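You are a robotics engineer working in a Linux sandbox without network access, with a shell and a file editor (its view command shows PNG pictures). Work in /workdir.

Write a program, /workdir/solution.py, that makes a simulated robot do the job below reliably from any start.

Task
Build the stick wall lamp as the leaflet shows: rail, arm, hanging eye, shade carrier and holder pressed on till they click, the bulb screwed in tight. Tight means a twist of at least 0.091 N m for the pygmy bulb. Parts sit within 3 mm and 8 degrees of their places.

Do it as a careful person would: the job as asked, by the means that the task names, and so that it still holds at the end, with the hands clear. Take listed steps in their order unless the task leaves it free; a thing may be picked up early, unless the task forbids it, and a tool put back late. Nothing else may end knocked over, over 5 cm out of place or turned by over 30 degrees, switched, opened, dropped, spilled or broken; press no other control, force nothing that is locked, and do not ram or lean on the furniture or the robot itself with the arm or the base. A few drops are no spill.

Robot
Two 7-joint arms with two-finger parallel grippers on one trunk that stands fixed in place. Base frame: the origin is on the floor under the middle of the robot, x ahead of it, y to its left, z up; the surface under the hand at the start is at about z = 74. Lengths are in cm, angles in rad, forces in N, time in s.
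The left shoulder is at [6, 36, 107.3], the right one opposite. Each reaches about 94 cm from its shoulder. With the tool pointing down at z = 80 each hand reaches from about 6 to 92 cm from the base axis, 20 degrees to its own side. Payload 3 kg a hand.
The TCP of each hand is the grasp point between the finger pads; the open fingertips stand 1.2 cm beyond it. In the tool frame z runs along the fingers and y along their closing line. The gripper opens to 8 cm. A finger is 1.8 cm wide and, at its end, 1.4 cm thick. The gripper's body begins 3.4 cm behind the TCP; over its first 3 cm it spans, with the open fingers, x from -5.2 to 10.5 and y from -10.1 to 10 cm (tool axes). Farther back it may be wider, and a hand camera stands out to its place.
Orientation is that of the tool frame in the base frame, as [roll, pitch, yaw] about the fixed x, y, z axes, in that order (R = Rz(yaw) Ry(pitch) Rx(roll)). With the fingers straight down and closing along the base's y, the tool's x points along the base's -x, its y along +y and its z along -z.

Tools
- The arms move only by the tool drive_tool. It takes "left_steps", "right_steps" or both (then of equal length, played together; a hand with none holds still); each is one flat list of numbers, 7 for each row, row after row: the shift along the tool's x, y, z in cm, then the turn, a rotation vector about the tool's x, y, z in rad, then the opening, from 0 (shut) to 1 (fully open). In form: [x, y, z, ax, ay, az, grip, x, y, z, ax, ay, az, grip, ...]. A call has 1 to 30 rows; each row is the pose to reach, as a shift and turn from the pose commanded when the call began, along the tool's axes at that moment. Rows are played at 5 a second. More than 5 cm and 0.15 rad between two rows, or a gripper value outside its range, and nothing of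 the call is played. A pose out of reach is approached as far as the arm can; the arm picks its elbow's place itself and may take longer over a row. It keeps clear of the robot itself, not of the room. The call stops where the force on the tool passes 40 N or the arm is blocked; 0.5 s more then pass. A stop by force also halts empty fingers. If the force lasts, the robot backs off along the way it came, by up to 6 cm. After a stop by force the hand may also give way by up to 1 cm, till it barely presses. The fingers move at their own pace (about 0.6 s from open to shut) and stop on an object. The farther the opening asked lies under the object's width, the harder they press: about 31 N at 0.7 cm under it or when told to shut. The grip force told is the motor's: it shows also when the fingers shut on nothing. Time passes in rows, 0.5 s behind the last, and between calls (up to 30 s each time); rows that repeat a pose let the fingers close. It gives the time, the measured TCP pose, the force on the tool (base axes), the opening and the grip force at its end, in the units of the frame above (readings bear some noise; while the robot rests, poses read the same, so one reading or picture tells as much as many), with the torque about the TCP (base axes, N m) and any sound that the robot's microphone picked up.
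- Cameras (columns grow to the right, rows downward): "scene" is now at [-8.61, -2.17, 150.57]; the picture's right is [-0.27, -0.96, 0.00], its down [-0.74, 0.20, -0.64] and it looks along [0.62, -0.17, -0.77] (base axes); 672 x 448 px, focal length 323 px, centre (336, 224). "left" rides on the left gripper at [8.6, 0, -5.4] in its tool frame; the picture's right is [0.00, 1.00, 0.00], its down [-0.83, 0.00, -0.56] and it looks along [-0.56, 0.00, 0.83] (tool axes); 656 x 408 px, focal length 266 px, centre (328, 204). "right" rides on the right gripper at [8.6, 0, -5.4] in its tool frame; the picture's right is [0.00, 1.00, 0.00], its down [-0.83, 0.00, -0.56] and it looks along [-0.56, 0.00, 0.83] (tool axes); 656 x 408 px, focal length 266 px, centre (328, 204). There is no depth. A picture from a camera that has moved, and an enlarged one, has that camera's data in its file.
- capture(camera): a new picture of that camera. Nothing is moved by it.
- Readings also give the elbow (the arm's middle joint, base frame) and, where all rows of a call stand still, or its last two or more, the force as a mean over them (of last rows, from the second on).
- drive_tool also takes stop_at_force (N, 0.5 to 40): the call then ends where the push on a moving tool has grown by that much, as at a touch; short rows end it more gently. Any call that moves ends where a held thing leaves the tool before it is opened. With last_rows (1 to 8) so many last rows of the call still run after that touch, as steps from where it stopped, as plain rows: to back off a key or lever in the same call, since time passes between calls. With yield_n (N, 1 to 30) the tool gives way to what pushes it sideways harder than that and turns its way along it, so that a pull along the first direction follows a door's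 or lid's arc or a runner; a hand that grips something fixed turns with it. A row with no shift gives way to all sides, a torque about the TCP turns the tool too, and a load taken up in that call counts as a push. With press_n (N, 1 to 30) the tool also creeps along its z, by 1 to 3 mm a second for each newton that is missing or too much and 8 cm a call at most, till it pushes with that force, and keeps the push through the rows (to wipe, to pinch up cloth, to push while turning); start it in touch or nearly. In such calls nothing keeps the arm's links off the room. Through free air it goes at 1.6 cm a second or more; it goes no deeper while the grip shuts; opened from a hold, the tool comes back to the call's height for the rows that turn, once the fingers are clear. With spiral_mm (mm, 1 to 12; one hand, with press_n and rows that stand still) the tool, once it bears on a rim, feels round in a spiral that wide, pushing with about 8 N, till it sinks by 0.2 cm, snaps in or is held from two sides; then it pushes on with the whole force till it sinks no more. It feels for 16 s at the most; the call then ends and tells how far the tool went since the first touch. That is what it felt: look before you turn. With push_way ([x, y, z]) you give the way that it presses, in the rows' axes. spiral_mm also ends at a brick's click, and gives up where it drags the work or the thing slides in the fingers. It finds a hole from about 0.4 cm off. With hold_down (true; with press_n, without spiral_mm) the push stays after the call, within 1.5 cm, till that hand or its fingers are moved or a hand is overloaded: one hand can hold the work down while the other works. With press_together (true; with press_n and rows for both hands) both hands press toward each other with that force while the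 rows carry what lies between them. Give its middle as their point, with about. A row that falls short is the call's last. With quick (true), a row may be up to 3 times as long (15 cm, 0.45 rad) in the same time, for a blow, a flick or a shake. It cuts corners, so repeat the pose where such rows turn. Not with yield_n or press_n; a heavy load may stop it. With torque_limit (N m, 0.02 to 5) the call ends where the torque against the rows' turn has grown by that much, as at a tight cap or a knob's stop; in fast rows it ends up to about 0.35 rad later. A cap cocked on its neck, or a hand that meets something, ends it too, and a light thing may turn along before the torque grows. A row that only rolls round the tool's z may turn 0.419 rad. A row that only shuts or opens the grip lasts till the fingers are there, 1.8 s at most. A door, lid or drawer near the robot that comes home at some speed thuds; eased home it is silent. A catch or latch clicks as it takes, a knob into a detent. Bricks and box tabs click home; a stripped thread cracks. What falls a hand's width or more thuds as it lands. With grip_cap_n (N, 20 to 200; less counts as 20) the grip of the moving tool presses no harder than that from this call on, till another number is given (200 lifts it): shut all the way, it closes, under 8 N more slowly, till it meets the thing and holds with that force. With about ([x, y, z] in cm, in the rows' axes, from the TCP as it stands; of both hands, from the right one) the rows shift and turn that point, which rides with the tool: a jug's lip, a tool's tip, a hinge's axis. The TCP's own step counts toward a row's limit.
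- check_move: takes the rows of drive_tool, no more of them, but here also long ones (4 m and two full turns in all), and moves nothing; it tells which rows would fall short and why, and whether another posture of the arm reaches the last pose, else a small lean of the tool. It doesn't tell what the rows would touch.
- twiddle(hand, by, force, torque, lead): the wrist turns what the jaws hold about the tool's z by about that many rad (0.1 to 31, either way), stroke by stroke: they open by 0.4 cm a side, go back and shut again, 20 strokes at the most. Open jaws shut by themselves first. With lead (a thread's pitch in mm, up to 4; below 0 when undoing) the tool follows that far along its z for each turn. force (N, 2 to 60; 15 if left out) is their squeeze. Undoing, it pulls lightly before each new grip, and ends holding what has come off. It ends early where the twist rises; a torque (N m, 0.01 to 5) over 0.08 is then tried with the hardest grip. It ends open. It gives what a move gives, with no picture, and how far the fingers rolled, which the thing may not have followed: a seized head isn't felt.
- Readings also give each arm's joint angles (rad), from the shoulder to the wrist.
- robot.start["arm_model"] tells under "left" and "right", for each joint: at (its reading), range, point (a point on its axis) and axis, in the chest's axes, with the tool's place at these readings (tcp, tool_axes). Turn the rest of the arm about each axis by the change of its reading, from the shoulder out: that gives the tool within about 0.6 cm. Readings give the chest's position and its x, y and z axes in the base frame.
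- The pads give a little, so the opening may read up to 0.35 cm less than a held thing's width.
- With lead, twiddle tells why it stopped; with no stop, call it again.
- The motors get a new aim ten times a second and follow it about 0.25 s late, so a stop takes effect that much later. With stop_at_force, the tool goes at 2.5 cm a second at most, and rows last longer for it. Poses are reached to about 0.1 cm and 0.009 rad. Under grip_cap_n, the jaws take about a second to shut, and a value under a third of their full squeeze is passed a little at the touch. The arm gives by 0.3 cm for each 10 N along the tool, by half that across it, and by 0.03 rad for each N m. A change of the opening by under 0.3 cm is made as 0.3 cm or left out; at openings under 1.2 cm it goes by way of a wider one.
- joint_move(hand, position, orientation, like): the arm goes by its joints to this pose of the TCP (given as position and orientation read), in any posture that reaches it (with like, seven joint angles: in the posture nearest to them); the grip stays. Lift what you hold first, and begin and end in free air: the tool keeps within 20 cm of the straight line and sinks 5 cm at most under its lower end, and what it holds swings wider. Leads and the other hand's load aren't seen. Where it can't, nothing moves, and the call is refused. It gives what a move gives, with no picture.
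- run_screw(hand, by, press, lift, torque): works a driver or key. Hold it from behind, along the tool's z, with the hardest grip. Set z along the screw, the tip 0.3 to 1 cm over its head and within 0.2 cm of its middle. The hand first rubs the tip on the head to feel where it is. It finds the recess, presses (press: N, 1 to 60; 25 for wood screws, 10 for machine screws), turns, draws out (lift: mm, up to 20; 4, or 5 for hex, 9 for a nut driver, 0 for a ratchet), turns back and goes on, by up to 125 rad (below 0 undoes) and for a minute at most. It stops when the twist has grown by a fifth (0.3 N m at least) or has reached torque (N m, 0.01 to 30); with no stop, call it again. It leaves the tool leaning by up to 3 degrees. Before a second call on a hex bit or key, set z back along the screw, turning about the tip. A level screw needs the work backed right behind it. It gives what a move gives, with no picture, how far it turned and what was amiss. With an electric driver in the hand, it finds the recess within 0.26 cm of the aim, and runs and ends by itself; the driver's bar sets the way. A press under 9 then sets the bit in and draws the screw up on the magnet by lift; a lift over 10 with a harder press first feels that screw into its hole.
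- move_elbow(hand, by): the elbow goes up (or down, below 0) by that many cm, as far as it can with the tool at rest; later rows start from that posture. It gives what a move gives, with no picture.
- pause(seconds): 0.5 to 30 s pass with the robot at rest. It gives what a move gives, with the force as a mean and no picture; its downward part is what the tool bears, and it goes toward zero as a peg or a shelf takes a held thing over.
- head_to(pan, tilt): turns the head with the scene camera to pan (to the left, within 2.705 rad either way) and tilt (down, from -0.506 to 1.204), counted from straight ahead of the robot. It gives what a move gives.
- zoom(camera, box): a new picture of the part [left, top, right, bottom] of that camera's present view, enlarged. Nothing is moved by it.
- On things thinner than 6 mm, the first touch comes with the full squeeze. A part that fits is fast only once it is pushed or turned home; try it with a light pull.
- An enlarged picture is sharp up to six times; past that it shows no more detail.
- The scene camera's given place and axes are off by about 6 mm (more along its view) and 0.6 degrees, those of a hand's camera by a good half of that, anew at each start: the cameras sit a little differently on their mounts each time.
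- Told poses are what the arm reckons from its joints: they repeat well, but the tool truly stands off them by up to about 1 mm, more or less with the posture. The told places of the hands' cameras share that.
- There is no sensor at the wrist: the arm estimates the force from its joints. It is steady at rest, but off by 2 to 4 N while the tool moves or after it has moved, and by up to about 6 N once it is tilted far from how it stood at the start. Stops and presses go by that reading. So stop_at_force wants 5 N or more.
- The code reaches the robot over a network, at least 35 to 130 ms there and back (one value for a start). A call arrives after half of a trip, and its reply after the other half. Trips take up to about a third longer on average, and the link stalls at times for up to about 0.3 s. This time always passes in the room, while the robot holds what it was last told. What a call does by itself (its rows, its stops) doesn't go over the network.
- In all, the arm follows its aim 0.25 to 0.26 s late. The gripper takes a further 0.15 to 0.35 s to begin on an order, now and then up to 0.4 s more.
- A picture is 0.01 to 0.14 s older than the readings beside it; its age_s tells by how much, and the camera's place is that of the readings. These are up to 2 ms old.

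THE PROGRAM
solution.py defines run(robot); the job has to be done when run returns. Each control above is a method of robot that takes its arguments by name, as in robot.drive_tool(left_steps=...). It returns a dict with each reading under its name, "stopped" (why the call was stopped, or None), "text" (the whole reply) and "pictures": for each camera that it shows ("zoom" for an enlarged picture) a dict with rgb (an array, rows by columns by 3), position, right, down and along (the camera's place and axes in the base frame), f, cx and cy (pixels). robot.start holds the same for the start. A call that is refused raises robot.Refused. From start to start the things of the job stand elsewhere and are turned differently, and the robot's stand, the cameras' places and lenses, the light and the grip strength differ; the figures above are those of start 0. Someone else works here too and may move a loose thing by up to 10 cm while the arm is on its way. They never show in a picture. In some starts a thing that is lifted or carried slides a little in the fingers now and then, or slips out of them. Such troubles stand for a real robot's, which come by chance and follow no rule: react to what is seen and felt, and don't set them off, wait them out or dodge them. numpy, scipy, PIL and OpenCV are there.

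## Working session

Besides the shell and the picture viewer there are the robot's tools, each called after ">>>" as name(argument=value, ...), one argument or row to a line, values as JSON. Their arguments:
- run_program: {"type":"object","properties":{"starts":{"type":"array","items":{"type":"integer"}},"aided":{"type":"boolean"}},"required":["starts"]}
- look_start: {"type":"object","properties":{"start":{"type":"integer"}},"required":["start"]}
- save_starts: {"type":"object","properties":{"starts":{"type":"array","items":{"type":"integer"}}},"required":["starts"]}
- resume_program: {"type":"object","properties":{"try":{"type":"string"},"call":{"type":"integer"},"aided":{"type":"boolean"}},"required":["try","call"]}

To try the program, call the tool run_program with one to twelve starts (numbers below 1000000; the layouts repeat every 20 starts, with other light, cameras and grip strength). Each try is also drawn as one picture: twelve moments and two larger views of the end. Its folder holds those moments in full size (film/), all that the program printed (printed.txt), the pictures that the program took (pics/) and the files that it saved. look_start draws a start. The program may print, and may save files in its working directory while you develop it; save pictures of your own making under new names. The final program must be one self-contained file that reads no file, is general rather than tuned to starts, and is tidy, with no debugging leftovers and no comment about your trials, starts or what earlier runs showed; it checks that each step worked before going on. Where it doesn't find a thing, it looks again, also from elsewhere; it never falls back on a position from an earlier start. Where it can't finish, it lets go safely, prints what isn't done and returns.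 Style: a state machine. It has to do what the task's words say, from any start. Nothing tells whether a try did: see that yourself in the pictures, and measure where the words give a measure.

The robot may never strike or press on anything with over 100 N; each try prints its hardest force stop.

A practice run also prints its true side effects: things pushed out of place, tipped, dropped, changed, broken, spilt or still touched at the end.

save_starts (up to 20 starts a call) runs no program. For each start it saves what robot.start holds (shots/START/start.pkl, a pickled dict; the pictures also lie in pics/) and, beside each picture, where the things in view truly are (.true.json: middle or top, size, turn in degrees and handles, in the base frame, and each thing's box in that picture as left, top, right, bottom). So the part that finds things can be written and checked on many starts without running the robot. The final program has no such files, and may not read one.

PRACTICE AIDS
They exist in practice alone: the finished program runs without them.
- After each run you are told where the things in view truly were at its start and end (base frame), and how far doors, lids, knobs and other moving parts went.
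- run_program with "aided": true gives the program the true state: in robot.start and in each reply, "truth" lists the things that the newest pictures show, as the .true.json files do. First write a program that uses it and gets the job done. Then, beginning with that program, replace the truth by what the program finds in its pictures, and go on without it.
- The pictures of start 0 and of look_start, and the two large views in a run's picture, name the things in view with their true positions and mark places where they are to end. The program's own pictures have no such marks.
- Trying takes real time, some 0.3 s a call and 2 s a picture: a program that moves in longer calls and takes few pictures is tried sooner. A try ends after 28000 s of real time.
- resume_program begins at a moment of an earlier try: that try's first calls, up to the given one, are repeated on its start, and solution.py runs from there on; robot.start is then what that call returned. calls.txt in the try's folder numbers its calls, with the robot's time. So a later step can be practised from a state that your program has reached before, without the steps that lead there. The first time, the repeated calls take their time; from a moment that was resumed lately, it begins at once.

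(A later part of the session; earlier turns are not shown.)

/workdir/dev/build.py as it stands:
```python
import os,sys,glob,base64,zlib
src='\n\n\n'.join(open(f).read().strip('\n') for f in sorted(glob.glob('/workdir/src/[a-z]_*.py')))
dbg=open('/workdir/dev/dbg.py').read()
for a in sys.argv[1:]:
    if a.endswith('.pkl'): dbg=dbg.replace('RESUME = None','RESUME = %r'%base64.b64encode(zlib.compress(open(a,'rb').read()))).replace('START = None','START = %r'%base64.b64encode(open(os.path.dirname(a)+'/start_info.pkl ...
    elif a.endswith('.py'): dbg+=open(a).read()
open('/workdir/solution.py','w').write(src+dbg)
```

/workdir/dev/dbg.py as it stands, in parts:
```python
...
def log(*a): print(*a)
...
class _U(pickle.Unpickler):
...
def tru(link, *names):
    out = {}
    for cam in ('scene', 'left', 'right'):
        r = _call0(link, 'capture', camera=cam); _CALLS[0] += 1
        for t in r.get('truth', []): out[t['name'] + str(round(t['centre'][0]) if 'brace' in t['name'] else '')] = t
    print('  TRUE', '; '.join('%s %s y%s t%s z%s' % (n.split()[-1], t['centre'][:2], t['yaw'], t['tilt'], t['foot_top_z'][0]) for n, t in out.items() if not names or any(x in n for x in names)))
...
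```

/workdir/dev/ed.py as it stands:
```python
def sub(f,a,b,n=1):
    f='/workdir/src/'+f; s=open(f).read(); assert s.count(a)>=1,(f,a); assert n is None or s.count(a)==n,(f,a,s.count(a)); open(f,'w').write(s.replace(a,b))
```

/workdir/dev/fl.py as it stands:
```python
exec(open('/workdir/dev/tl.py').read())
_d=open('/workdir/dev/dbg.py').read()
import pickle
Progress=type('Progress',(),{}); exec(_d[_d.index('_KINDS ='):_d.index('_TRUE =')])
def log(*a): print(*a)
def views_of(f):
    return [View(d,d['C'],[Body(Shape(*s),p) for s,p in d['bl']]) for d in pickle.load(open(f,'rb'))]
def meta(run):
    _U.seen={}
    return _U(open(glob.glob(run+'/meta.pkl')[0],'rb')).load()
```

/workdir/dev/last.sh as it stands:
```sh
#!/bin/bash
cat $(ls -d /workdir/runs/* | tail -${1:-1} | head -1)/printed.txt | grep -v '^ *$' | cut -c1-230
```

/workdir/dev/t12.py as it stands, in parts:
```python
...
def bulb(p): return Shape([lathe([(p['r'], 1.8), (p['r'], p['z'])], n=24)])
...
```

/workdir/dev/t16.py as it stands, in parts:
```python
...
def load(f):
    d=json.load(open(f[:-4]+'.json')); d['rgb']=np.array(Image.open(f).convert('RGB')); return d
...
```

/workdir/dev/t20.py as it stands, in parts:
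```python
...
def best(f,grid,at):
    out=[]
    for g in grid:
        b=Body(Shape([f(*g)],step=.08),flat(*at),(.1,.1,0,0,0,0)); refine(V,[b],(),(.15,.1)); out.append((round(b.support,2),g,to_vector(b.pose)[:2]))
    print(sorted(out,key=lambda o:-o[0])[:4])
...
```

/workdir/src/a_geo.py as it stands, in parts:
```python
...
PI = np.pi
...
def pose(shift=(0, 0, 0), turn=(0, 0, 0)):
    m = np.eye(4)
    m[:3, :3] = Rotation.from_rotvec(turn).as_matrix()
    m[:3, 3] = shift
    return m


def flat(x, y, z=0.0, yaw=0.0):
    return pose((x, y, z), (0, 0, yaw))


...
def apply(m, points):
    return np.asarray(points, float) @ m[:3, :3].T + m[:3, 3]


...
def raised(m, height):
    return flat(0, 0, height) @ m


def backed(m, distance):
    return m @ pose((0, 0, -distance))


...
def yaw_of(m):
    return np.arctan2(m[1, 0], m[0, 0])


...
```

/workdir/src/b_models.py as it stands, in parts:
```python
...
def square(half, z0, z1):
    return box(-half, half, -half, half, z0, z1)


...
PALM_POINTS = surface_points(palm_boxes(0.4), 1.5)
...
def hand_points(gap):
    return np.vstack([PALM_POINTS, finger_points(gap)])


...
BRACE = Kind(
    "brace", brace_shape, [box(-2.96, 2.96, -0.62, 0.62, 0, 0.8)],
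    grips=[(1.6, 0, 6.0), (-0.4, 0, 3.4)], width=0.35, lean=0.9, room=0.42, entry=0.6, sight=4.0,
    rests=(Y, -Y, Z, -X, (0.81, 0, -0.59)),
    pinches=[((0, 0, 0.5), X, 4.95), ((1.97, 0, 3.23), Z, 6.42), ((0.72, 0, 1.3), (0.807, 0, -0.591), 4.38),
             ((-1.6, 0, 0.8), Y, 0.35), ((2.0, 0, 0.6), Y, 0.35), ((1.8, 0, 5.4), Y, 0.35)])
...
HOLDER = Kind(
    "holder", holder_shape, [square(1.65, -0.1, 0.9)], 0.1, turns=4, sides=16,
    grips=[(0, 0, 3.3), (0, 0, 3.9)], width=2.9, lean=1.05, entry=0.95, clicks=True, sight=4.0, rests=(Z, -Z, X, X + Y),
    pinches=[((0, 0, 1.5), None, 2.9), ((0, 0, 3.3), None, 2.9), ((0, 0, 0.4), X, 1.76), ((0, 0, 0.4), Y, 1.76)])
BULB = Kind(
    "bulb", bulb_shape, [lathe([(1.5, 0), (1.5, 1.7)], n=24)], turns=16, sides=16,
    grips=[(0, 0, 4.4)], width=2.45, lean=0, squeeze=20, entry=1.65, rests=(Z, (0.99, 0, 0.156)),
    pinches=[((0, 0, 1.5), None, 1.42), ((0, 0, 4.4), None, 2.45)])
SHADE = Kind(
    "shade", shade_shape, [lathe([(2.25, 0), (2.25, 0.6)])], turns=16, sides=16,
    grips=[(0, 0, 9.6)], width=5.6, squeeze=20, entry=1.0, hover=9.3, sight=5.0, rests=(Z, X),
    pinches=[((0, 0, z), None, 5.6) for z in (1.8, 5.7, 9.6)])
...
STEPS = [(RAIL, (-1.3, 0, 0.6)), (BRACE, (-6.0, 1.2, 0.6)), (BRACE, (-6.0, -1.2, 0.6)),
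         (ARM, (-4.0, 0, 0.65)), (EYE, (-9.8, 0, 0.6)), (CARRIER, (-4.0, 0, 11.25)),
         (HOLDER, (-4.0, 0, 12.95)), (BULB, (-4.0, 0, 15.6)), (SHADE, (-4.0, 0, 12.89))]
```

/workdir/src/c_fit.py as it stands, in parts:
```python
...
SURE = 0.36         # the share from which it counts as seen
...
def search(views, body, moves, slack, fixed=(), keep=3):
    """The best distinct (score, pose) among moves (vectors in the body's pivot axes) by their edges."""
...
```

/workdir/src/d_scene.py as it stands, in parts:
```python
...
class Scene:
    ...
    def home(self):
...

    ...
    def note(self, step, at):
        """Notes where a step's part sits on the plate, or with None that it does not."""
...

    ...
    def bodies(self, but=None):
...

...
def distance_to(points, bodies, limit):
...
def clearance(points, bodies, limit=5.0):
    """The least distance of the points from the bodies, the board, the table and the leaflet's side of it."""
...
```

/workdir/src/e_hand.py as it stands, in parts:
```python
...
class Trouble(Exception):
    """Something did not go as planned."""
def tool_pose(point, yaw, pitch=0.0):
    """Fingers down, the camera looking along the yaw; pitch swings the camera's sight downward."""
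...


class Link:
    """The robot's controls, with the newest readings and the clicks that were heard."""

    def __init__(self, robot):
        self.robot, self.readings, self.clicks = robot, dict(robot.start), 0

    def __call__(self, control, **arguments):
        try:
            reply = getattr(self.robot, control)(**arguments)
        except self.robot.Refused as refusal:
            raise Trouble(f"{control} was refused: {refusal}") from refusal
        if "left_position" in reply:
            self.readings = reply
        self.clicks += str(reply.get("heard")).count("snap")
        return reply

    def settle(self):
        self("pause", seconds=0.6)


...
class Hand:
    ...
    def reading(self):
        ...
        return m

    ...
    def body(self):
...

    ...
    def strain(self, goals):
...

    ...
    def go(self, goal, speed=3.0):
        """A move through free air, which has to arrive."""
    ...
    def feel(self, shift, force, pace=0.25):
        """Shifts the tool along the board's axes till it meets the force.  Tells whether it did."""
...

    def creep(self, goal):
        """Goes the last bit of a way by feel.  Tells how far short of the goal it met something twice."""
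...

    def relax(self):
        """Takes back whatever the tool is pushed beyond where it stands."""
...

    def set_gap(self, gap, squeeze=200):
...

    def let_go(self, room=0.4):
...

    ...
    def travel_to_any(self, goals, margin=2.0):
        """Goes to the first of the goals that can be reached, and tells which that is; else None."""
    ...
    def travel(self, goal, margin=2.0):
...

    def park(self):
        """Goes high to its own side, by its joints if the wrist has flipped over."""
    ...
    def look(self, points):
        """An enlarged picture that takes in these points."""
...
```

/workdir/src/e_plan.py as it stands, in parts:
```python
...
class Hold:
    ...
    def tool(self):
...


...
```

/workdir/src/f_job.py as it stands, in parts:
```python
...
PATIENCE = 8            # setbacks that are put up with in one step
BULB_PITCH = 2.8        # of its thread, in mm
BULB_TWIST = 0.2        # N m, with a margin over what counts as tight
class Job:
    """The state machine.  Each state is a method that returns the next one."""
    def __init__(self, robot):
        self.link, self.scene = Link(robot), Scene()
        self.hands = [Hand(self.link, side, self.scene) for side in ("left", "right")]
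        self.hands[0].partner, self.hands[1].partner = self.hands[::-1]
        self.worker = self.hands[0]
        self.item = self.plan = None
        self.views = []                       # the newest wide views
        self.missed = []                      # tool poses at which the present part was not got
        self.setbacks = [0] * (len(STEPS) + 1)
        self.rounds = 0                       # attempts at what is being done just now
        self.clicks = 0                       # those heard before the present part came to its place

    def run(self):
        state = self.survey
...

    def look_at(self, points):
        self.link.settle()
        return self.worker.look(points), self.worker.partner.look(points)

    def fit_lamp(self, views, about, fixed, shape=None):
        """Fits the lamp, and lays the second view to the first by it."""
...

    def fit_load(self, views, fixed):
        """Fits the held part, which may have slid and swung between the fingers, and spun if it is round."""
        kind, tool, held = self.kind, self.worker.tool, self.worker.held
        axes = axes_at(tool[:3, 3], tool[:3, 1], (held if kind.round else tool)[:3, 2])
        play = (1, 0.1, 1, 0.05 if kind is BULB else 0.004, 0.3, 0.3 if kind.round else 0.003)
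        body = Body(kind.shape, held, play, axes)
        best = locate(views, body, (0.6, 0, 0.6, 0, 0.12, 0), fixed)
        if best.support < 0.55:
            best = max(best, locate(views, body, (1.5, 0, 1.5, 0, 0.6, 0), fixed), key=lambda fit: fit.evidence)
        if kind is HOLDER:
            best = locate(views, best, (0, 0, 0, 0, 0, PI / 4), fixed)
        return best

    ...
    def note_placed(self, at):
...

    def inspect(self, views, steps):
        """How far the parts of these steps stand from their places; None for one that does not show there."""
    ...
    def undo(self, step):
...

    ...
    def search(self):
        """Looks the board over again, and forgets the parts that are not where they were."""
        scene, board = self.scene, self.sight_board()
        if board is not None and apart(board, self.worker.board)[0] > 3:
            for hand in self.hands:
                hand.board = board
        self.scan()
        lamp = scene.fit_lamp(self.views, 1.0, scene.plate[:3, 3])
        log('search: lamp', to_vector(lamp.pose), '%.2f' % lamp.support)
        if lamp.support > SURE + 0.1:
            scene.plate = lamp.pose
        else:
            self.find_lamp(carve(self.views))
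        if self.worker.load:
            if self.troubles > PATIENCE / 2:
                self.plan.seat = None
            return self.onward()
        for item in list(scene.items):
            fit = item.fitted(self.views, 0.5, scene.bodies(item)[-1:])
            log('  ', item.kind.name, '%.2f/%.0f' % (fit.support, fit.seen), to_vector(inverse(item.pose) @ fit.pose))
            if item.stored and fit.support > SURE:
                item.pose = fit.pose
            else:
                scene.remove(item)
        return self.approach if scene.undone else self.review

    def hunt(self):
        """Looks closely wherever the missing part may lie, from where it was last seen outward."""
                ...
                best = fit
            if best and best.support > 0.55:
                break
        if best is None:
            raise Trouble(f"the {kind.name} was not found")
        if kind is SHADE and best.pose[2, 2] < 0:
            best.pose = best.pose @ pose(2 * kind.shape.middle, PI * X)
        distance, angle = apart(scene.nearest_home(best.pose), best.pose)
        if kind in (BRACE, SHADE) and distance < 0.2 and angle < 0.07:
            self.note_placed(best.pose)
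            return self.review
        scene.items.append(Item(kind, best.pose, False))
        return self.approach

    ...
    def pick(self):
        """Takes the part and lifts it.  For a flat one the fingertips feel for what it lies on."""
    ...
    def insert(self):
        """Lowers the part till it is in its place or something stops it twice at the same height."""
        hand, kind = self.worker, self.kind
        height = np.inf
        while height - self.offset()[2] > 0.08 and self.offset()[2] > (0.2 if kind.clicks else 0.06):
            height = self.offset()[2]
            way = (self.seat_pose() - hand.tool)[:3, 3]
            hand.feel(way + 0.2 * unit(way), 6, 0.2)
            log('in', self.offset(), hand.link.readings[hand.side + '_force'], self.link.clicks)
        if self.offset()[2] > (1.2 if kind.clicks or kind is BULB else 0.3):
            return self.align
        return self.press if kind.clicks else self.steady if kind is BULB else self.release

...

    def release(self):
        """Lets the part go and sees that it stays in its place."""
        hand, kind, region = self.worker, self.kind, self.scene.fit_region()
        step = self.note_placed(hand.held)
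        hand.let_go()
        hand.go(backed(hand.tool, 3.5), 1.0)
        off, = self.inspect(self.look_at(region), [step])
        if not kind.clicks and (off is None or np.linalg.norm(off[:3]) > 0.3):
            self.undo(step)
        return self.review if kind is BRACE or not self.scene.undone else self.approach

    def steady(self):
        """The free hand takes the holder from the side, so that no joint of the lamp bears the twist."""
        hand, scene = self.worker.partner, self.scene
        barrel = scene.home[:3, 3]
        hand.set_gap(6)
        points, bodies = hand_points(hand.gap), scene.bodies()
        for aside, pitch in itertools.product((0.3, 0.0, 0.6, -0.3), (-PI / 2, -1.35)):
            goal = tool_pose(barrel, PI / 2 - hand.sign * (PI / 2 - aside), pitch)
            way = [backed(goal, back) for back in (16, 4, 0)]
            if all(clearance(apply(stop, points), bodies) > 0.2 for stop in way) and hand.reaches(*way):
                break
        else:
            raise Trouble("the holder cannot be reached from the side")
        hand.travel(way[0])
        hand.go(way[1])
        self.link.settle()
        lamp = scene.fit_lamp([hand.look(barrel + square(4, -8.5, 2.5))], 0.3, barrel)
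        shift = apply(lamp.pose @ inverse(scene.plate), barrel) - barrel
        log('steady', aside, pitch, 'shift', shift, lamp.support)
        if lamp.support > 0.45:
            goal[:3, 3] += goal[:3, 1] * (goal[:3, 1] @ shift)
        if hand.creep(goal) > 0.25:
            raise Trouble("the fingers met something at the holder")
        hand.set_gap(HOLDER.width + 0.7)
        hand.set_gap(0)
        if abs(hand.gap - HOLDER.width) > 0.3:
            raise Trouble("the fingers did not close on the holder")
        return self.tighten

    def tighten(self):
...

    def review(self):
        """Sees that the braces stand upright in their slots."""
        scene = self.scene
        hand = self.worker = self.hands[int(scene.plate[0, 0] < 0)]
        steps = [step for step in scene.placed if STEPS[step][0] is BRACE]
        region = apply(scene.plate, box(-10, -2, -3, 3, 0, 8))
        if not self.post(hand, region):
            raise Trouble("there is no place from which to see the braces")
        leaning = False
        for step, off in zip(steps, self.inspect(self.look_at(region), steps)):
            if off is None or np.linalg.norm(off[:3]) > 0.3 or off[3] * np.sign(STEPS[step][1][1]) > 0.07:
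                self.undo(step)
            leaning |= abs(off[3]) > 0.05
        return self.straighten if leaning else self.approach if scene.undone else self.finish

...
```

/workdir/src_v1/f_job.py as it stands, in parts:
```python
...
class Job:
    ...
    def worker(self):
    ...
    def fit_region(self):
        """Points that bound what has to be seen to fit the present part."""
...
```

```bash
cd /workdir && for r in runs/027_* runs/026_*; do echo $r; sed -n '/===== bulb/,/===== shade/p' $r/printed.txt | grep 'CHANGE\|heard\|^hold\|^steady' | cut -c1-170; done; grep -l "pop" runs/*/printed.txt
```

```text
runs/027_start1
runs/027_start10
steady 0.3 -1.5707963267948966
   CHANGE call 272 shade carrier [51.5, 7.2, 88.5] -99.0 0 was [51.4, 7.0, 88.5] -90.0 1
   CHANGE call 272 ribbed bulb holder [51.5, 7.2, 91.1] -98.0 0 was [51.5, 7.0, 91.0] -89.0 0
   CHANGE call 273 slatted back plate [51.2, 3.1, 76.6] -95.0 0 was [51.4, 3.0, 76.6] -90.0 0
   CHANGE call 273 notched rail [51.3, 4.4, 77.0] -95.0 0 was [51.5, 4.2, 77.1] -90.0 0
   CHANGE call 273 hanging eye [52.1, 14.1, 77.1] -94.0 0 was [51.4, 13.9, 77.2] -90.0 0
   CHANGE call 273 ribbed bulb holder [51.6, 7.1, 91.1] -104.0 0 was [51.5, 7.2, 91.1] -98.0 0
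hold [-0.7, 1.1, 2.2] [-4.06   0.186 15.568 -0.24   1.56   0.24 ]
   CHANGE call 276 triangle brace [50.5, 9.2, 79.7] -95.0 0 was [50.2, 9.0, 79.7] -90.0 0
hold True [-0.9, 0.7, 0.9] [-4.07   0.186 15.568 -0.241  1.558  0.24 ]
runs/027_start11
steady 0.3 -1.5707963267948966
hold [-1.4, 1.7, -0.5] [-3.952 -0.02  15.572 -0.251  1.557  0.253]
hold True [-2.5, 1.9, 0.0] [-3.995  0.027 15.572 -0.251  1.557  0.253]
runs/027_start12
steady 0.3 -1.5707963267948966
hold [0.9, 1.1, 0.0] [-3.996  0.002 15.567 -0.232  1.558  0.233]
hold True [1.1, 1.2, 0.5] [-3.986  0.012 15.557 -0.234  1.558  0.234]
runs/027_start13
steady 0.3 -1.5707963267948966
   CHANGE call 275 slatted back plate [46.6, -6.8, 76.6] -99.0 0 was [47.1, -7.3, 76.6] -92.0 0
   CHANGE call 275 triangle brace [46.3, -0.8, 79.7] -99.0 0 was [46.0, -1.3, 79.7] -92.0 0
   CHANGE call 275 triangle brace [48.7, -1.1, 79.7] -99.0 0 was [46.3, -0.8, 79.7] -99.0 0
   CHANGE call 275 notched rail [46.8, -5.6, 77.0] -99.0 0 was [47.1, -6.0, 77.1] -92.0 0
   CHANGE call 275 forked arm [47.2, -2.9, 82.5] -98.0 0 was [47.2, -3.2, 82.6] -91.0 1
   CHANGE call 275 hanging eye [48.2, 4.1, 77.2] -98.0 0 was [47.4, 3.8, 77.2] -92.0 0
   CHANGE call 275 shade carrier [47.1, -2.9, 88.5] -98.0 0 was [47.2, -3.2, 88.5] -91.0 0
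   CHANGE call 275 ribbed bulb holder [47.2, -2.9, 91.1] -97.0 0 was [47.2, -3.1, 91.0] -90.0 0
   CHANGE call 276 slatted back plate [46.1, -6.8, 76.6] -105.0 0 was [46.6, -6.8, 76.6] -99.0 0
   CHANGE call 276 triangle brace [46.5, -0.7, 79.7] -105.0 0 was [48.7, -1.1, 79.7] -99.0 0
   CHANGE call 276 triangle brace [48.9, -1.3, 79.7] -105.0 0 was [46.5, -0.7, 79.7] -105.0 0
   CHANGE call 276 notched rail [46.5, -5.5, 77.0] -105.0 0 was [46.8, -5.6, 77.0] -99.0 0
   CHANGE call 276 forked arm [47.2, -2.9, 82.5] -105.0 0 was [47.2, -2.9, 82.5] -98.0 0
   CHANGE call 276 hanging eye [48.9, 3.9, 77.2] -103.0 0 was [48.2, 4.1, 77.2] -98.0 0
   CHANGE call 276 shade carrier [47.2, -2.9, 88.5] -105.0 0 was [47.1, -2.9, 88.5] -98.0 0
   CHANGE call 276 ribbed bulb holder [47.2, -2.9, 91.1] -104.0 0 was [47.2, -2.9, 91.1] -97.0 0
hold [-0.1, 0.6, 1.7] [-4.052  0.007 15.554 -0.231  1.557  0.236]
hold True [-0.3, 1.0, 2.1] [-4.053  0.037 15.554 -0.231  1.557  0.236]
runs/027_start2
steady 0.3 -1.5707963267948966
   CHANGE call 274 slatted back plate [61.5, -15.1, 76.6] -101.0 0 was [61.8, -15.0, 76.6] -93.0 0
   CHANGE call 274 triangle brace [61.5, -9.0, 79.7] -101.0 0 was [61.0, -9.1, 79.7] -93.0 0
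   CHANGE call 274 triangle brace [63.9, -9.4, 79.7] -101.0 0 was [61.5, -9.0, 79.7] -101.0 0
   CHANGE call 274 notched rail [61.8, -13.8, 77.0] -101.0 0 was [61.8, -13.8, 77.1] -93.0 0
   CHANGE call 274 forked arm [62.3, -11.2, 82.5] -101.0 0 was [62.1, -11.0, 82.6] -93.0 1
   CHANGE call 274 hanging eye [63.6, -4.2, 77.1] -101.0 0 was [62.6, -4.1, 77.2] -94.0 0
   CHANGE call 274 shade carrier [62.3, -11.2, 88.5] -101.0 0 was [62.2, -11.1, 88.9] -93.0 1
   CHANGE call 274 ribbed bulb holder [62.3, -11.2, 91.1] -100.0 1 was [62.2, -11.2, 91.1] -93.0 0
hold [-1.6, -0.5, -2.3] [-3.991  0.02  15.597 -0.242  1.557  0.242]
hold True [-1.3, -0.5, -1.6] [-3.981  0.031 15.597 -0.243  1.557  0.242]
runs/027_start3
runs/027_start4
steady 0.3 -1.5707963267948966
   CHANGE call 282 slatted back plate [55.9, -0.7, 76.6] -99.0 0 was [56.2, -0.6, 76.6] -92.0 0
   CHANGE call 282 triangle brace [55.7, 5.3, 79.7] -99.0 0 was [55.3, 5.5, 79.7] -92.0 0
   CHANGE call 282 triangle brace [58.0, 5.0, 79.7] -100.0 0 was [55.7, 5.3, 79.7] -99.0 0
   CHANGE call 282 notched rail [56.1, 0.6, 77.0] -99.0 0 was [56.2, 0.7, 77.1] -92.0 0
   CHANGE call 282 forked arm [56.5, 3.2, 82.5] -99.0 0 was [56.5, 3.4, 82.6] -92.0 0
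   CHANGE call 282 hanging eye [57.7, 10.2, 77.1] -100.0 0 was [56.6, 10.4, 77.2] -92.0 0
   CHANGE call 282 shade carrier [56.5, 3.2, 88.5] -102.0 0 was [56.5, 3.6, 88.9] -91.0 0
   CHANGE call 282 ribbed bulb holder [56.5, 3.2, 91.1] -101.0 0 was [56.4, 3.4, 91.0] -90.0 0
hold [-0.4, 1.3, -1.1] [-3.979  0.004 15.612 -0.237  1.559  0.23 ]
hold True [-0.4, 1.1, -0.6] [-3.99   0.033 15.612 -0.238  1.56   0.228]
   CHANGE call 287 triangle brace [58.8, 4.9, 79.8] -101.0 7 was [58.0, 5.0, 79.7] -100.0 0
   CHANGE call 287 hanging eye [58.2, 10.2, 77.1] -101.0 0 was [57.7, 10.2, 77.1] -100.0 0
runs/027_start6
steady 0.3 -1.5707963267948966
   CHANGE call 284 hanging eye [47.1, -1.6, 77.1] -94.0 0 was [46.6, -1.7, 77.2] -90.0 0
hold [-2.3, -2.3, 1.4] [-4.033  0.083 15.599 -0.225  1.56   0.22 ]
hold True [-2.9, -1.9, 1.4] [-4.022  0.103 15.599 -0.226  1.559  0.221]
runs/027_start7
steady 0.3 -1.5707963267948966
hold [-2.7, 2.9, -0.7] [-4.024 -0.004 15.607 -0.249  1.557  0.254]
hold True [-2.9, 2.8, -0.7] [-4.015  0.016 15.607 -0.25   1.559  0.255]
runs/027_start8
steady 0.3 -1.5707963267948966
hold [-1.3, -1.5, 1.2] [-3.989 -0.029 15.652 -0.24   1.558  0.236]
hold True [-1.1, -1.5, 1.3] [-4.    -0.019 15.642 -0.239  1.559  0.235]
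runs/027_start9
   CHANGE call 261 triangle brace [55.3, 3.4, 79.7] -92.0 8 was [58.6, 3.2, 79.7] -92.0 8
steady 0.3 -1.5707963267948966
   CHANGE call 272 slatted back plate [56.4, -2.5, 76.6] -98.0 0 was [56.5, -2.8, 76.6] -92.0 0
   CHANGE call 272 triangle brace [55.6, 3.6, 79.7] -98.0 8 was [55.3, 3.4, 79.7] -92.0 8
   CHANGE call 272 triangle brace [58.8, 3.1, 79.7] -98.0 8 was [55.6, 3.6, 79.7] -98.0 8
   CHANGE call 272 notched rail [56.6, -1.2, 77.0] -98.0 0 was [56.5, -1.4, 77.1] -92.0 0
   CHANGE call 272 forked arm [56.9, 1.4, 82.5] -97.0 0 was [56.7, 1.2, 82.6] -92.0 0
   CHANGE call 272 hanging eye [57.9, 8.4, 77.1] -98.0 0 was [56.9, 8.3, 77.2] -92.0 0
   CHANGE call 272 shade carrier [56.9, 1.4, 88.5] -102.0 0 was [56.7, 1.3, 88.5] -92.0 1
   CHANGE call 272 ribbed bulb holder [56.9, 1.4, 91.1] -102.0 0 was [56.9, 1.3, 91.0] -92.0 0
   CHANGE call 273 slatted back plate [56.0, -2.3, 76.6] -103.0 0 was [56.4, -2.5, 76.6] -98.0 0
   CHANGE call 273 triangle brace [55.8, 3.8, 79.7] -103.0 8 was [58.8, 3.1, 79.7] -98.0 8
   CHANGE call 273 triangle brace [58.9, 3.1, 79.7] -103.0 8 was [55.8, 3.8, 79.7] -103.0 8
   CHANGE call 273 notched rail [56.3, -1.1, 77.0] -103.0 0 was [56.6, -1.2, 77.0] -98.0 0
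   CHANGE call 273 forked arm [56.9, 1.6, 82.5] -103.0 0 was [56.9, 1.4, 82.5] -97.0 0
   CHANGE call 273 hanging eye [58.5, 8.4, 77.1] -103.0 0 was [57.9, 8.4, 77.1] -98.0 0
   CHANGE call 273 shade carrier [56.9, 1.6, 88.5] -108.0 0 was [56.9, 1.4, 88.5] -102.0 0
   CHANGE call 273 ribbed bulb holder [56.9, 1.6, 91.1] -108.0 0 was [56.9, 1.4, 91.1] -102.0 0
hold [1.8, -1.6, 0.4] [-3.964 -0.023 15.617 -0.244  1.559  0.244]
hold True [1.6, -1.6, 0.9] [-3.956  0.008 15.617 -0.245  1.559  0.245]
runs/026_start1
runs/026_start2
runs/026_start3
steady 0.3 -1.5707963267948966
runs/026_start4
steady 0.3 -1.5707963267948966
   CHANGE call 256 triangle brace [58.3, 5.4, 79.7] -93.0 8 was [55.1, 5.4, 79.7] -92.0 0
runs/026_start5
runs/026_start6
steady 0.3 -1.5707963267948966
   CHANGE call 257 triangle brace [48.4, -6.7, 79.7] -90.0 8 was [45.3, -6.7, 79.7] -90.0 0
   CHANGE call 262 slatted back plate [47.1, -12.4, 76.6] -91.0 0 was [46.4, -12.6, 76.6] -91.0 0
   CHANGE call 262 triangle brace [45.5, -6.4, 79.7] -91.0 8 was [48.4, -6.7, 79.7] -90.0 8
   CHANGE call 262 notched rail [47.1, -11.1, 77.0] -91.0 0 was [46.5, -11.3, 77.1] -91.0 0
   CHANGE call 262 forked arm [47.1, -8.4, 82.5] -90.0 0 was [46.5, -8.6, 82.6] -90.0 1
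   CHANGE call 262 hanging eye [47.2, -1.4, 77.1] -90.0 0 was [46.5, -1.7, 77.2] -90.0 1
   CHANGE call 262 shade carrier [47.1, -8.4, 88.5] -90.0 0 was [46.6, -8.6, 88.5] -90.0 1
runs/019_start0/printed.txt
runs/020_start0/printed.txt
runs/027_start13/printed.txt
runs/029_start15/printed.txt
runs/030_start14/printed.txt
```

```bash
cd /workdir && cat > dev/x5.py <<'EOF'

def _t(self):
    hand, holding, scene = self.worker, self.worker.partner, self.scene
    F = lambda: (hand.tool[:3, 3], hand.tool[:2, 2], self.link.readings['right_force'], self.link.readings['left_force'], self.link.readings['left_torque'])
    tru(self.link, 'bulb', 'plate', 'carrier'); print(F())
    axis = flat(*scene.home[:2, 3], 0, yaw_of(hand.tool)) @ pose((0, 0, hand.tool[2, 3]), PI * X)
    if 'c' in VAR: holding.set_gap(0, 20)
    if 'r' in VAR:
        hand.let_go(0.3)
        hand.go(axis, 0.3)
    if 's' in VAR: hand.set_gap(0, 20)
    tru(self.link, 'bulb', 'plate', 'carrier'); print(F())
    for by in BY:
        t = self.link.readings['t']
        r = self.link("twiddle", hand=hand.side, by=by, force=15, torque=BULB_TWIST, lead=LEAD)
        print('%.0f' % (r['t'] - t), r['stopped'], r['fingers rolled'], r['strokes'], hand.gap, F())
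        tru(self.link, 'bulb', 'plate', 'carrier')
Job.tighten = _t
LEAD = 2.8
EOF
cat > dev/var.sh <<'EOF'
#!/bin/bash
# var.sh state.pkl extra.py 'python line'
echo "$3" > /tmp/var.py; python3 /workdir/dev/build.py $1 $2 /tmp/var.py
EOF
chmod +x dev/var.sh; dev/var.sh runs/029_start14/st_327_7_tighten.pkl dev/x5.py "VAR='';BY=(20,)"
```

```text
(no output)
```

>>> resume_program(
  try="029_start14",
  call=327,
  aided=true,
)

```text
start 14: the program ran to its end; ended at 425 s after 10 calls; force stops 0; side effects: wl holder is still touched; picture: runs/031_start14/film.png
truly, at the start (base frame, cm): slatted back plate middle [46.8, -11.4, 76.6], turned -93.0 degrees; triangle brace middle [46.2, 7.1, 79.1], turned -93.0 degrees; triangle brace middle [53.2, 6.8, 79.1], turned -93.0 degrees; drum shade middle [48.9, -41.1, 81.6], turned -93.0 degrees; notched rail middle [37.3, 9.5, 77.2], turned -93.0 degrees; forked arm middle [52.1, 17.3, 81.8], turned -93.0 degrees; hanging eye middle [41.8, 20.1, 76.5], turned -93.0 degrees; shade carrier middle [36.4, -30.0, 77.2], turned -93.0 degrees; ribbed bulb holder middle [48.4, -30.5, 78.1], turned -93.0 degrees; pygmy bulb middle [36.0, -40.5, 79.1], turned -93.0 degrees; stick wall lamp leaflet middle [74.5, -15.1, 87.3], turned -85.0 degrees; green craft board middle [44.8, -11.3, 76.1], turned -93.0 degrees
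truly, at the end (base frame, cm): slatted back plate middle [47.1, -11.0, 76.6], turned -94.0 degrees; triangle brace middle [46.3, -4.9, 79.7], turned -94.0 degrees; triangle brace middle [48.7, -5.0, 79.7], turned -93.0 degrees; drum shade middle [48.9, -41.1, 81.6], turned -93.0 degrees; notched rail middle [47.2, -9.7, 77.0], turned -94.0 degrees; forked arm middle [47.4, -7.0, 82.5], turned -93.0 degrees; hanging eye middle [47.8, 0.0, 77.1], turned -94.0 degrees; shade carrier middle [47.4, -7.0, 88.5], turned -94.0 degrees; ribbed bulb holder middle [47.4, -7.1, 91.1], turned -93.0 degrees; pygmy bulb middle [47.4, -7.2, 94.6], turned 69.0 degrees; green craft board middle [44.8, -11.3, 76.1], turned -93.0 degrees; stick wall lamp leaflet middle [74.5, -15.1, 87.3], turned -85.0 degrees
.8], [-0.58, -0.12, -0.41])
  TRUE plate [47.1, -11.0] y-94.0 t0 z75.9; carrier [47.4, -7.0] y-94.0 t2 z87.1; holder [47.4, -7.1] y-93.0 t2 z88.9; bulb [47.4, -7.2] y69.0 t2 z91.4
---------------------------------------------------------------------------------------------------------------------------------------------------------------------------------------------------------------------------------------------------------------------------------------------------------------------------------------------------------------------------------------------------------------------------------------------------------------------------------------------------------------------------------------------------------------------------------------------------------------------------------------------------------------------------------------------------------------------------------------------------------------------------------------------------------------------------------------------------------------------------------------------------------------------------------------------------------------------------------------------------------------------------------------------------------------------------------------------------------------------------------------------------------------------------------------------------------------------------------------------------------------------------------------------------------------------------------------------------------------------------------------------------------------------------------------------------------------------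-----------------------------------------------------------------------------------------------------------------------------------------------------------------------------------------------------------------------------------------------------------------------------------------------------------------------------------------------------------------------------------------------------------------------------------------------------------------------------------------------------------------------------------------------------------------------------------------------------------------------------------------------------------------------------------------------------------------------------------------------------------------------------------------------------------------------------------------------------------------------------------------------------------------------
real time 45 cpu 1
```

```bash
cd /workdir && dev/last.sh | cut -c1-330 | head -30;  dev/var.sh runs/029_start14/st_327_7_tighten.pkl dev/x5.py "VAR='rs';BY=(20,)"
```

```text
  TRUE plate [47.1, -11.4] y-94.0 t0 z75.9; carrier [47.4, -7.4] y-94.0 t0 z87.1; holder [47.4, -7.4] y-93.0 t1 z88.9; bulb [47.4, -7.3] y145.0 t1 z91.5
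(array([-4.191,  2.456, 19.974]), array([0.004, 0.032]), [-0.4, -0.5, 3.5], [1.1, 1.2, 0.3], [-0.1, 0.35, -0.25])
  TRUE plate [47.1, -11.4] y-94.0 t0 z75.9; carrier [47.4, -7.4] y-94.0 t0 z87.1; holder [47.4, -7.4] y-93.0 t1 z88.9; bulb [47.4, -7.3] y145.0 t1 z91.5
(array([-4.191,  2.456, 19.974]), array([0.004, 0.032]), [-0.4, -0.5, 3.5], [1.1, 1.2, 0.3], [-0.1, 0.35, -0.25])
   stopped the twist at the wrist rose to the torque asked for
17 the twist at the wrist rose to the torque asked for 1.1 2 3.74 (array([-3.736,  2.567, 19.984]), array([-0.01 ,  0.036]), [1.9, -9.9, 1.0], [0.0, 7.3, 0.8], [-0.58, -0.12, -0.41])
  TRUE plate [47.1, -11.0] y-94.0 t0 z75.9; carrier [47.4, -7.0] y-94.0 t2 z87.1; holder [47.4, -7.1] y-93.0 t2 z88.9; bulb [47.4, -7.2] y69.0 t2 z91.4
--------------------------------------------------------------------------------------------------------------------------------------------------------------------------------------------------------------------------------------
real time 45 cpu 1
```

>>> resume_program(
  try="029_start14",
  call=327,
  aided=true,
)

```text
start 14: the program ran to its end; ended at 485 s after 13 calls; force stops 0; side effects: wl holder is still touched; picture: runs/032_start14/film.png
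truly, at the start (base frame, cm): slatted back plate middle [46.8, -11.4, 76.6], turned -93.0 degrees; triangle brace middle [46.2, 7.1, 79.1], turned -93.0 degrees; triangle brace middle [53.2, 6.8, 79.1], turned -93.0 degrees; drum shade middle [48.9, -41.1, 81.6], turned -93.0 degrees; notched rail middle [37.3, 9.5, 77.2], turned -93.0 degrees; forked arm middle [52.1, 17.3, 81.8], turned -93.0 degrees; hanging eye middle [41.8, 20.1, 76.5], turned -93.0 degrees; shade carrier middle [36.4, -30.0, 77.2], turned -93.0 degrees; ribbed bulb holder middle [48.4, -30.5, 78.1], turned -93.0 degrees; pygmy bulb middle [36.0, -40.5, 79.1], turned -93.0 degrees; stick wall lamp leaflet middle [74.5, -15.1, 87.3], turned -85.0 degrees; green craft board middle [44.8, -11.3, 76.1], turned -93.0 degrees
truly, at the end (base frame, cm): slatted back plate middle [47.0, -11.3, 76.6], turned -94.0 degrees; triangle brace middle [46.2, -5.2, 79.7], turned -94.0 degrees; triangle brace middle [48.6, -5.4, 79.7], turned -94.0 degrees; drum shade middle [48.9, -41.1, 81.6], turned -93.0 degrees; notched rail middle [47.1, -10.0, 77.0], turned -94.0 degrees; forked arm middle [47.3, -7.3, 82.5], turned -94.0 degrees; hanging eye middle [47.8, -0.3, 77.1], turned -94.0 degrees; shade carrier middle [47.4, -7.3, 88.5], turned -94.0 degrees; ribbed bulb holder middle [47.4, -7.3, 91.1], turned -93.0 degrees; pygmy bulb middle [47.4, -7.3, 94.5], turned -64.0 degrees; green craft board middle [44.8, -11.3, 76.1], turned -93.0 degrees; stick wall lamp leaflet middle [74.5, -15.1, 87.3], turned -85.0 degrees
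9], [-0.03, 0.23, -0.38])
  TRUE plate [47.0, -11.3] y-94.0 t0 z75.9; carrier [47.4, -7.3] y-94.0 t0 z87.1; holder [47.4, -7.3] y-93.0 t0 z88.9; bulb [47.4, -7.3] y-64.0 t0 z91.3
-------------------------------------------------------------------------------------------------------------------------------------------------------------------------------------------------------------------------------------------------------------------------------------------------------------------------------------------------------------------------------------------------------------------------------------------------------------------------------------------------------------------------------------------------------------------------------------------------------------------------------------------------------------------------------------------------------------------------------------------------------------------------------------------------------------------------------------------------------------------------------------------------------------------------------------------------------------------------------------------------------------------------------------------------------------------------------------------------------------------------------------------------------------------------------------------------------------------------------------------------------------------------------------------------------------------------------------------------------------------------------------------------------------------------------------------------------------------------------------------------------------------------------------------------------------------------------------------------------------------------------------------------------------------------------------------------------------------------------------------------------------------------------------------------------------------------------------------------------------------------------------------------------------------------------------------------------------------------------------------------------------------------------------------------------------------------------------------------------------------------------------------------------------------------------------------------------------------------------------------------------------------------------------------------------------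-------------------------------------------------------------------------------
real time 166 cpu 1
```

```bash
cd /workdir && dev/last.sh | cut -c1-330 | head -30
```

```text
  TRUE plate [47.1, -11.4] y-94.0 t0 z75.9; carrier [47.4, -7.4] y-94.0 t0 z87.1; holder [47.4, -7.4] y-93.0 t1 z88.9; bulb [47.4, -7.3] y145.0 t1 z91.5
(array([-4.191,  2.456, 19.974]), array([0.004, 0.032]), [-0.4, -0.5, 3.5], [1.1, 1.2, 0.3], [-0.1, 0.35, -0.25])
  TRUE plate [47.1, -11.4] y-94.0 t0 z75.9; carrier [47.4, -7.4] y-94.0 t0 z87.1; holder [47.4, -7.4] y-93.0 t1 z88.9; bulb [47.4, -7.3] y145.0 t1 z91.5
(array([-4.039,  2.403, 19.954]), array([0.   , 0.001]), [1.9, -0.1, 0.8], [0.0, 0.7, 0.8], [-0.07, 0.37, -0.29])
   CHANGE call 337 pygmy bulb [47.4, -7.3, 94.5] -64.0 0 was [47.4, -7.3, 94.7] 145.0 1
72 the force on the tool changed by as much as was asked; the commanded pose is now the measured one 3.56 5 7.98 (array([-4.145,  2.509, 23.234]), array([-0.012,  0.013]), [-1.6, -0.8, 2.4], [0.8, 0.6, 1.9], [-0.03, 0.23, -0.38])
  TRUE plate [47.0, -11.3] y-94.0 t0 z75.9; carrier [47.4, -7.3] y-94.0 t0 z87.1; holder [47.4, -7.3] y-93.0 t0 z88.9; bulb [47.4, -7.3] y-64.0 t0 z91.3
--------------------------------------------------------------------------------------------------------------------------------------------------------------------------------------------------------------------------------------
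real time 166 cpu 1
```

```bash
cd /workdir && cat dev/tl.py && sed -i 's/^Progress=.*; exec/exec/' dev/fl.py && cat >> dev/fl.py <<'EOF'
def show(*a): pass
def dump(*a): pass
def picture_of(*a): pass
class _L:
    def __init__(s,st): s.readings=st
def state(f,s=None):
    import re
    s=int(re.search(r'start(\d+)',f).group(1)) if s is None else s
    st=pickle.load(open('/workdir/shots/%d/start.pkl'%(s%20),'rb')); l=_L(st)
    H=[Hand(l,x,None) for x in ('left','right')]; H[0].partner,H[1].partner=H[1],H[0]
    _U.seen={}; _U.hands=H
    d=_U(open(f,'rb')).load(); job=Job.__new__(Job); job.__dict__.update(d['job']); job.hands=H; job.link=l
    for h,v in zip(H,d['hands']):
        h.__dict__.update(v); h.scene=job.scene
        st[h.side+'_position']=h.aim[:3,3]; st[h.side+'_orientation']=Rotation.from_matrix(h.aim[:3,:3]).as_euler('xyz'); st[h.side+'_finger_gap']=max(h.opening,job.plan.pick.grasp.width if h.load else 0)
    return job
EOF
cat > dev/t25.py <<'EOF'
exec(open('/workdir/dev/fl.py').read())
job=state('/workdir/runs/029_start14/st_316_7_steady.pkl'); scene=job.scene; hand=job.hands[0]
barrel=scene.home[:3,3]; bodies=scene.bodies(); points=hand_points(6.0)
for aside in (0.9,0.6,0.45,0.3,0,-0.3,-0.6):
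  for pitch in (-PI/2,-1.5,-1.35):
    goal = tool_pose(barrel, PI / 2 - hand.sign * (PI / 2 - aside), pitch)
    way = [backed(goal, back) for back in (16, 4, 0)]
    print(aside,round(pitch,2),np.round([clearance(apply(stop, points), bodies) for stop in way],2),np.round([clearance(apply(stop, PALM_POINTS), bodies) for stop in way],2),hand.strain(way).round(1))
EOF
python3 dev/t25.py
```

```text
import sys,pickle,glob,time
for f in sorted(glob.glob('/workdir/src/[a-z]_*.py')): exec(compile(open(f).read(),f,'exec'))
np.set_printoptions(precision=3,suppress=True,linewidth=170)
def row(ims):
    H=max(i.shape[0] for i in ims)
    return np.hstack([np.pad(i,((0,H-i.shape[0]),(0,4),(0,0))) for i in ims])
def put(ims,name,cols=None):
    if cols: ims=[row(ims[i:i+cols]) for i in range(0,len(ims),cols)]
    W=max(i.shape[1] for i in ims)
    cv2.imwrite('/workdir/v/'+name,np.vstack([np.pad(i,((0,4),(0,W-i.shape[1]),(0,0))) for i in ims])[...,::-1])
def overlay(view,bodies,fixed=(),k=1.0,crop=False):
    im=cv2.resize(view.rgb.astype(np.uint8),None,fx=k,fy=k,interpolation=cv2.INTER_CUBIC); A=[]
    for b in bodies:
        P,px,n,sc,L=visible_edges(view,b,[o for o in (*bodies,*fixed) if o is not b])
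        if not len(P): continue
        off,cl=nearest_edges(view,px,n,max(1.5,0.06*np.median(sc))); A.append(px*k)
        for p,o,c,s in zip(px,off,cl,sc):
            col=(0,0,255) if c>.3 and abs(o/s)<.025 else (255,0,0) if c>.3 else (255,0,255)
            cv2.circle(im,tuple(int(x) for x in (p*k-.5)*16),16,col,-1,cv2.LINE_AA,4)
    if crop and A:
        A=np.vstack(A); lo=np.maximum(A.min(0)-20,0).astype(int); hi=(A.max(0)+20).astype(int); im=im[lo[1]:hi[1],lo[0]:hi[0]]
    return np.ascontiguousarray(im[::-1,::-1])
0.9 -1.57 [4.24 1.97 0.02] [4.24 3.   0.02] [inf inf inf]
0.9 -1.5 [5.   2.13 0.24] [5.   3.21 0.24] [inf inf inf]
0.9 -1.35 [5.   2.42 0.74] [5.   3.78 0.74] [inf inf inf]
0.6 -1.57 [3.42 1.98 0.02] [3.42 3.06 0.02] [7.1 6.5 6.6]
0.6 -1.5 [4.95 2.14 0.24] [4.95 3.27 0.24] [7.2 6.6 6.7]
0.6 -1.35 [5.   2.42 0.74] [5.   3.83 0.74] [6.7 6.3 6.5]
0.45 -1.57 [3.42 1.99 0.02] [3.42 3.14 0.02] [4.6 4.1 4.1]
0.45 -1.5 [4.92 2.14 0.24] [4.92 3.35 0.24] [4.6 4.  4. ]
0.45 -1.35 [5.   2.41 0.74] [5.   3.91 0.74] [4.2 3.7 3.8]
0.3 -1.57 [3.72 1.94 0.02] [3.72 3.39 0.02] [3.2 2.9 2.9]
0.3 -1.5 [5.   2.14 0.24] [5.   3.6  0.24] [3.1 2.8 2.8]
0.3 -1.35 [5.   2.41 0.74] [5.   4.14 0.74] [3.  2.6 2.6]
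0 -1.57 [1.85 1.81 0.1 ] [1.85 3.27 0.1 ] [1.7 1.7 1.7]
0 -1.5 [3.54 2.01 0.37] [3.54 4.2  0.37] [1.6 1.7 1.7]
0 -1.35 [5.   2.43 0.97] [5.   4.79 0.97] [1.5 1.5 1.5]
-0.3 -1.57 [-0.79  1.92  0.02] [-0.79  2.76  0.02] [1.1 1.2 1.2]
-0.3 -1.5 [0.11 2.12 0.24] [0.11 3.39 0.24] [1.  1.1 1.2]
-0.3 -1.35 [1.68 2.41 0.75] [1.68 4.2  0.75] [0.9 1.  1.1]
-0.6 -1.57 [-12.37  -5.59  -3.34] [-12.37  -5.59  -3.34] [0.9 0.9 0.9]
-0.6 -1.5 [-11.53  -5.03  -2.86] [-11.53  -5.03  -2.86] [0.9 0.9 0.9]
-0.6 -1.35 [-6.47 -3.51 -1.57] [-6.47 -3.51 -1.57] [0.7 0.8 0.8]
```

```bash
cd /workdir && python3 - <<'EOF'
import sys; sys.path.insert(0,'dev')
from ed import sub
f='src/f_job.py'; s=open(f).read()
a=s.index('    def release(self):'); b=s.index('    def review(self):')
s=s[:a]+'''    def release(self):
        """Lets the part go and sees that it stays in its place."""
        hand, kind, region = self.worker, self.kind, self.scene.fit_region()
        step = self.note_placed(hand.held)
        hand.let_go()
        hand.go(backed(hand.tool, 3.5), 1.0)
        off, = self.inspect(self.look_at(region), [step])
        if self.link.clicks <= self.clicks if kind.clicks else off is None or np.linalg.norm(off[:2]) > 0.3:
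            self.undo(step)
        return self.review if kind is BRACE else self.next_task()

    def steady(self):
        """The right hand goes over the bulb; the left takes the holder, so that no joint of the lamp bears the twist."""
        scene, (hand, self.worker) = self.scene, self.hands
        barrel = apply(scene.plate, STEPS[BULB_STEP][1])
        if distance_to(barrel[None], [hand.body()], 12) < 12:
            hand.park()
        self.worker.set_gap(BULB.width + 1.6)
        self.worker.travel(tool_pose(barrel + BULB.grips[0] + 4 * Z, PI), 1.0)
        hand.set_gap(6)
        points, bodies = hand_points(hand.gap), scene.bodies()
        goals = [tool_pose(barrel, aside, -PI / 2) for aside in (0.3, 0.0, 0.45, -0.15)]
        before = hand.travel_to_any(backed(goal, 16) for goal in goals if hand.strain([goal])[0] < np.inf and all(
            clearance(apply(backed(goal, back), points), bodies) > -0.1 for back in (0, 2, 4, 8, 12)))
        if before is None:
            raise Trouble("the holder cannot be reached from the side")
        hand.go(backed(before, -12))
        self.link.settle()
        lamp = scene.fit_lamp([hand.look(barrel + square(4, -8.5, 2.5))], 0.3, barrel)
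        shift, across = apply(lamp.pose, STEPS[BULB_STEP][1]) - barrel, before[:3, 1]
        log('steady', yaw_of(before), 'shift', shift, lamp.support)
        if lamp.support < SURE:
            raise Trouble("the lamp is not where it was")
        if hand.creep(pose(across * (across @ shift)) @ backed(before, -16)) > 0.25:
            raise Trouble("the fingers met something at the holder")
        hand.set_gap(HOLDER.width + 0.7)
        hand.set_gap(0)
        if abs(hand.gap - HOLDER.width) > 0.3:
            raise Trouble("the fingers did not close on the holder")
        return self.tighten

    def tighten(self):
        """Screws the bulb in till the twist rises twice.  If that comes too early, it is backed off and begun anew."""
        hand, holding, scene = self.worker, self.worker.partner, self.scene
        barrel, clicks = apply(scene.plate, STEPS[BULB_STEP][1]), self.link.clicks
        self.link.settle()
        lamp = scene.fit_lamp([hand.look(barrel + square(4, -4, 6))], 0.3, barrel)
        log('axis', apply(lamp.pose, STEPS[BULB_STEP][1]) - barrel, lamp.support)
        if lamp.support > SURE:
            barrel[:2] = apply(lamp.pose, STEPS[BULB_STEP][1])[:2]
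        grasp = tool_pose(barrel + BULB.grips[0], PI)
        hand.go(raised(grasp, 3.5))
        if hand.creep(grasp) > 0.25:
            raise Trouble("the fingers met something at the bulb")
        hand.set_gap(0, BULB.squeeze)
        if abs(hand.gap - BULB.width) > 0.3:
            self.undo(BULB_STEP)
        stops = [self.twist(by) for by in (20, 3)]
        self.tight = all(stops) and self.screwed > 0.7 * BULB_TURN
        if all(stops) and not self.tight:
            self.twist(-self.screwed - 0.5)
        hand.set_gap(BULB.width + 1.6)
        hand.go(raised(hand.tool, 4), 1.0)
        holding.feel(-0.25 * Z, 5, 0.05)
        if self.link.clicks < clicks:
            holding.feel(-1.2 * Z, 28, 0.1)
            holding.relax()
        holding.let_go(0.3)
        holding.set_gap(6)
        holding.go(backed(holding.tool, 16), 1.5)
        if not self.tight:
            raise Trouble("the bulb is not tight")
        scene.note(BULB_STEP, raised(scene.placed[BULB_STEP], -BULB_TURN / (2 * PI) * BULB_PITCH / 10))
        log('tight', self.screwed, self.link.clicks - clicks)
        return self.approach

'''+s[b:]
open(f,'w').write(s)
sub('f_job.py','''BULB_PITCH = 2.8 ''','''BULB_STEP = [kind for kind, _ in STEPS].index(BULB)
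BULB_TURN = 9.2         # how far it turns till it is tight
BULB_PITCH = 2.8 ''')
sub('f_job.py','''        self.clicks = 0                       # those heard before the present part came to its place
''','''        self.clicks = 0                       # those heard before the present part came to its place
        self.screwed, self.tight = 0.0, False
''')
sub('f_job.py','''    def look_at(self, points):''','''    def next_task(self):
        loose = BULB_STEP in self.scene.placed and not self.tight
        return self.steady if loose else self.approach if self.scene.undone else self.review

    def twist(self, by):
        """Turns the bulb.  Tells whether it was the twist that ended this."""
        hand = self.worker
        reply = self.link("twiddle", hand=hand.side, by=by, force=15, torque=BULB_TWIST, lead=np.sign(by) * BULB_PITCH)
        log('twiddle', reply['stopped'], reply['fingers rolled'], reply['strokes'], hand.tool[:3, 3], self.link.readings['left_force'], self.link.readings['right_force'])
        hand.aim, hand.opening = hand.reading(), hand.gap
        self.screwed = max(0.0, self.screwed + np.sign(by) * abs(reply["fingers rolled"]))
        return "twist" in str(reply["stopped"])

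    def look_at(self, points):''')
sub('f_job.py','''        return self.approach if scene.undone else self.review

    def hunt''','''        return self.next_task()

    def hunt''')
sub('f_job.py','''        play = (1, 0.1, 1, 0.05 if kind is BULB else 0.004, 0.3, 0.3 if kind.round else 0.003)
''','''        play = (1, 0.1, 1, 0.01 if kind.round else 0.004, 0.3, 0.3 if kind in (HOLDER, SHADE) else 0.003)
''')
sub('f_job.py','''        return self.press if kind.clicks else self.steady if kind is BULB else self.release''','''        return self.press if kind.clicks else self.release''')
sub('f_job.py','''        if kind in (BRACE, SHADE) and distance < 0.2 and angle < 0.07:
            self.note_placed(best.pose)
            return self.review
''','''        if not kind.clicks and distance < (0.5 if kind is BULB else 0.2) and angle < (0.3 if kind is BULB else 0.07):
            self.note_placed(best.pose)
            return self.review if kind is BRACE else self.next_task()
''')
sub('f_job.py','''        return self.straighten if leaning else self.approach if scene.undone else self.finish''','''        return self.straighten if leaning else self.next_task() if scene.undone else self.finish''')
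sub('e_hand.py','''        self.clicks += str(reply.get("heard")).count("snap")
''','''        heard = str(reply.get("heard"))
        self.clicks += heard.count("snap") - heard.count("pop")
''')
sub('e_hand.py','''the clicks that were heard."""''','''the number of joints that were heard to click and still hold."""''')
EOF
python3 dev/build.py && python3 -c "import solution"
```

```text
(no output)
```

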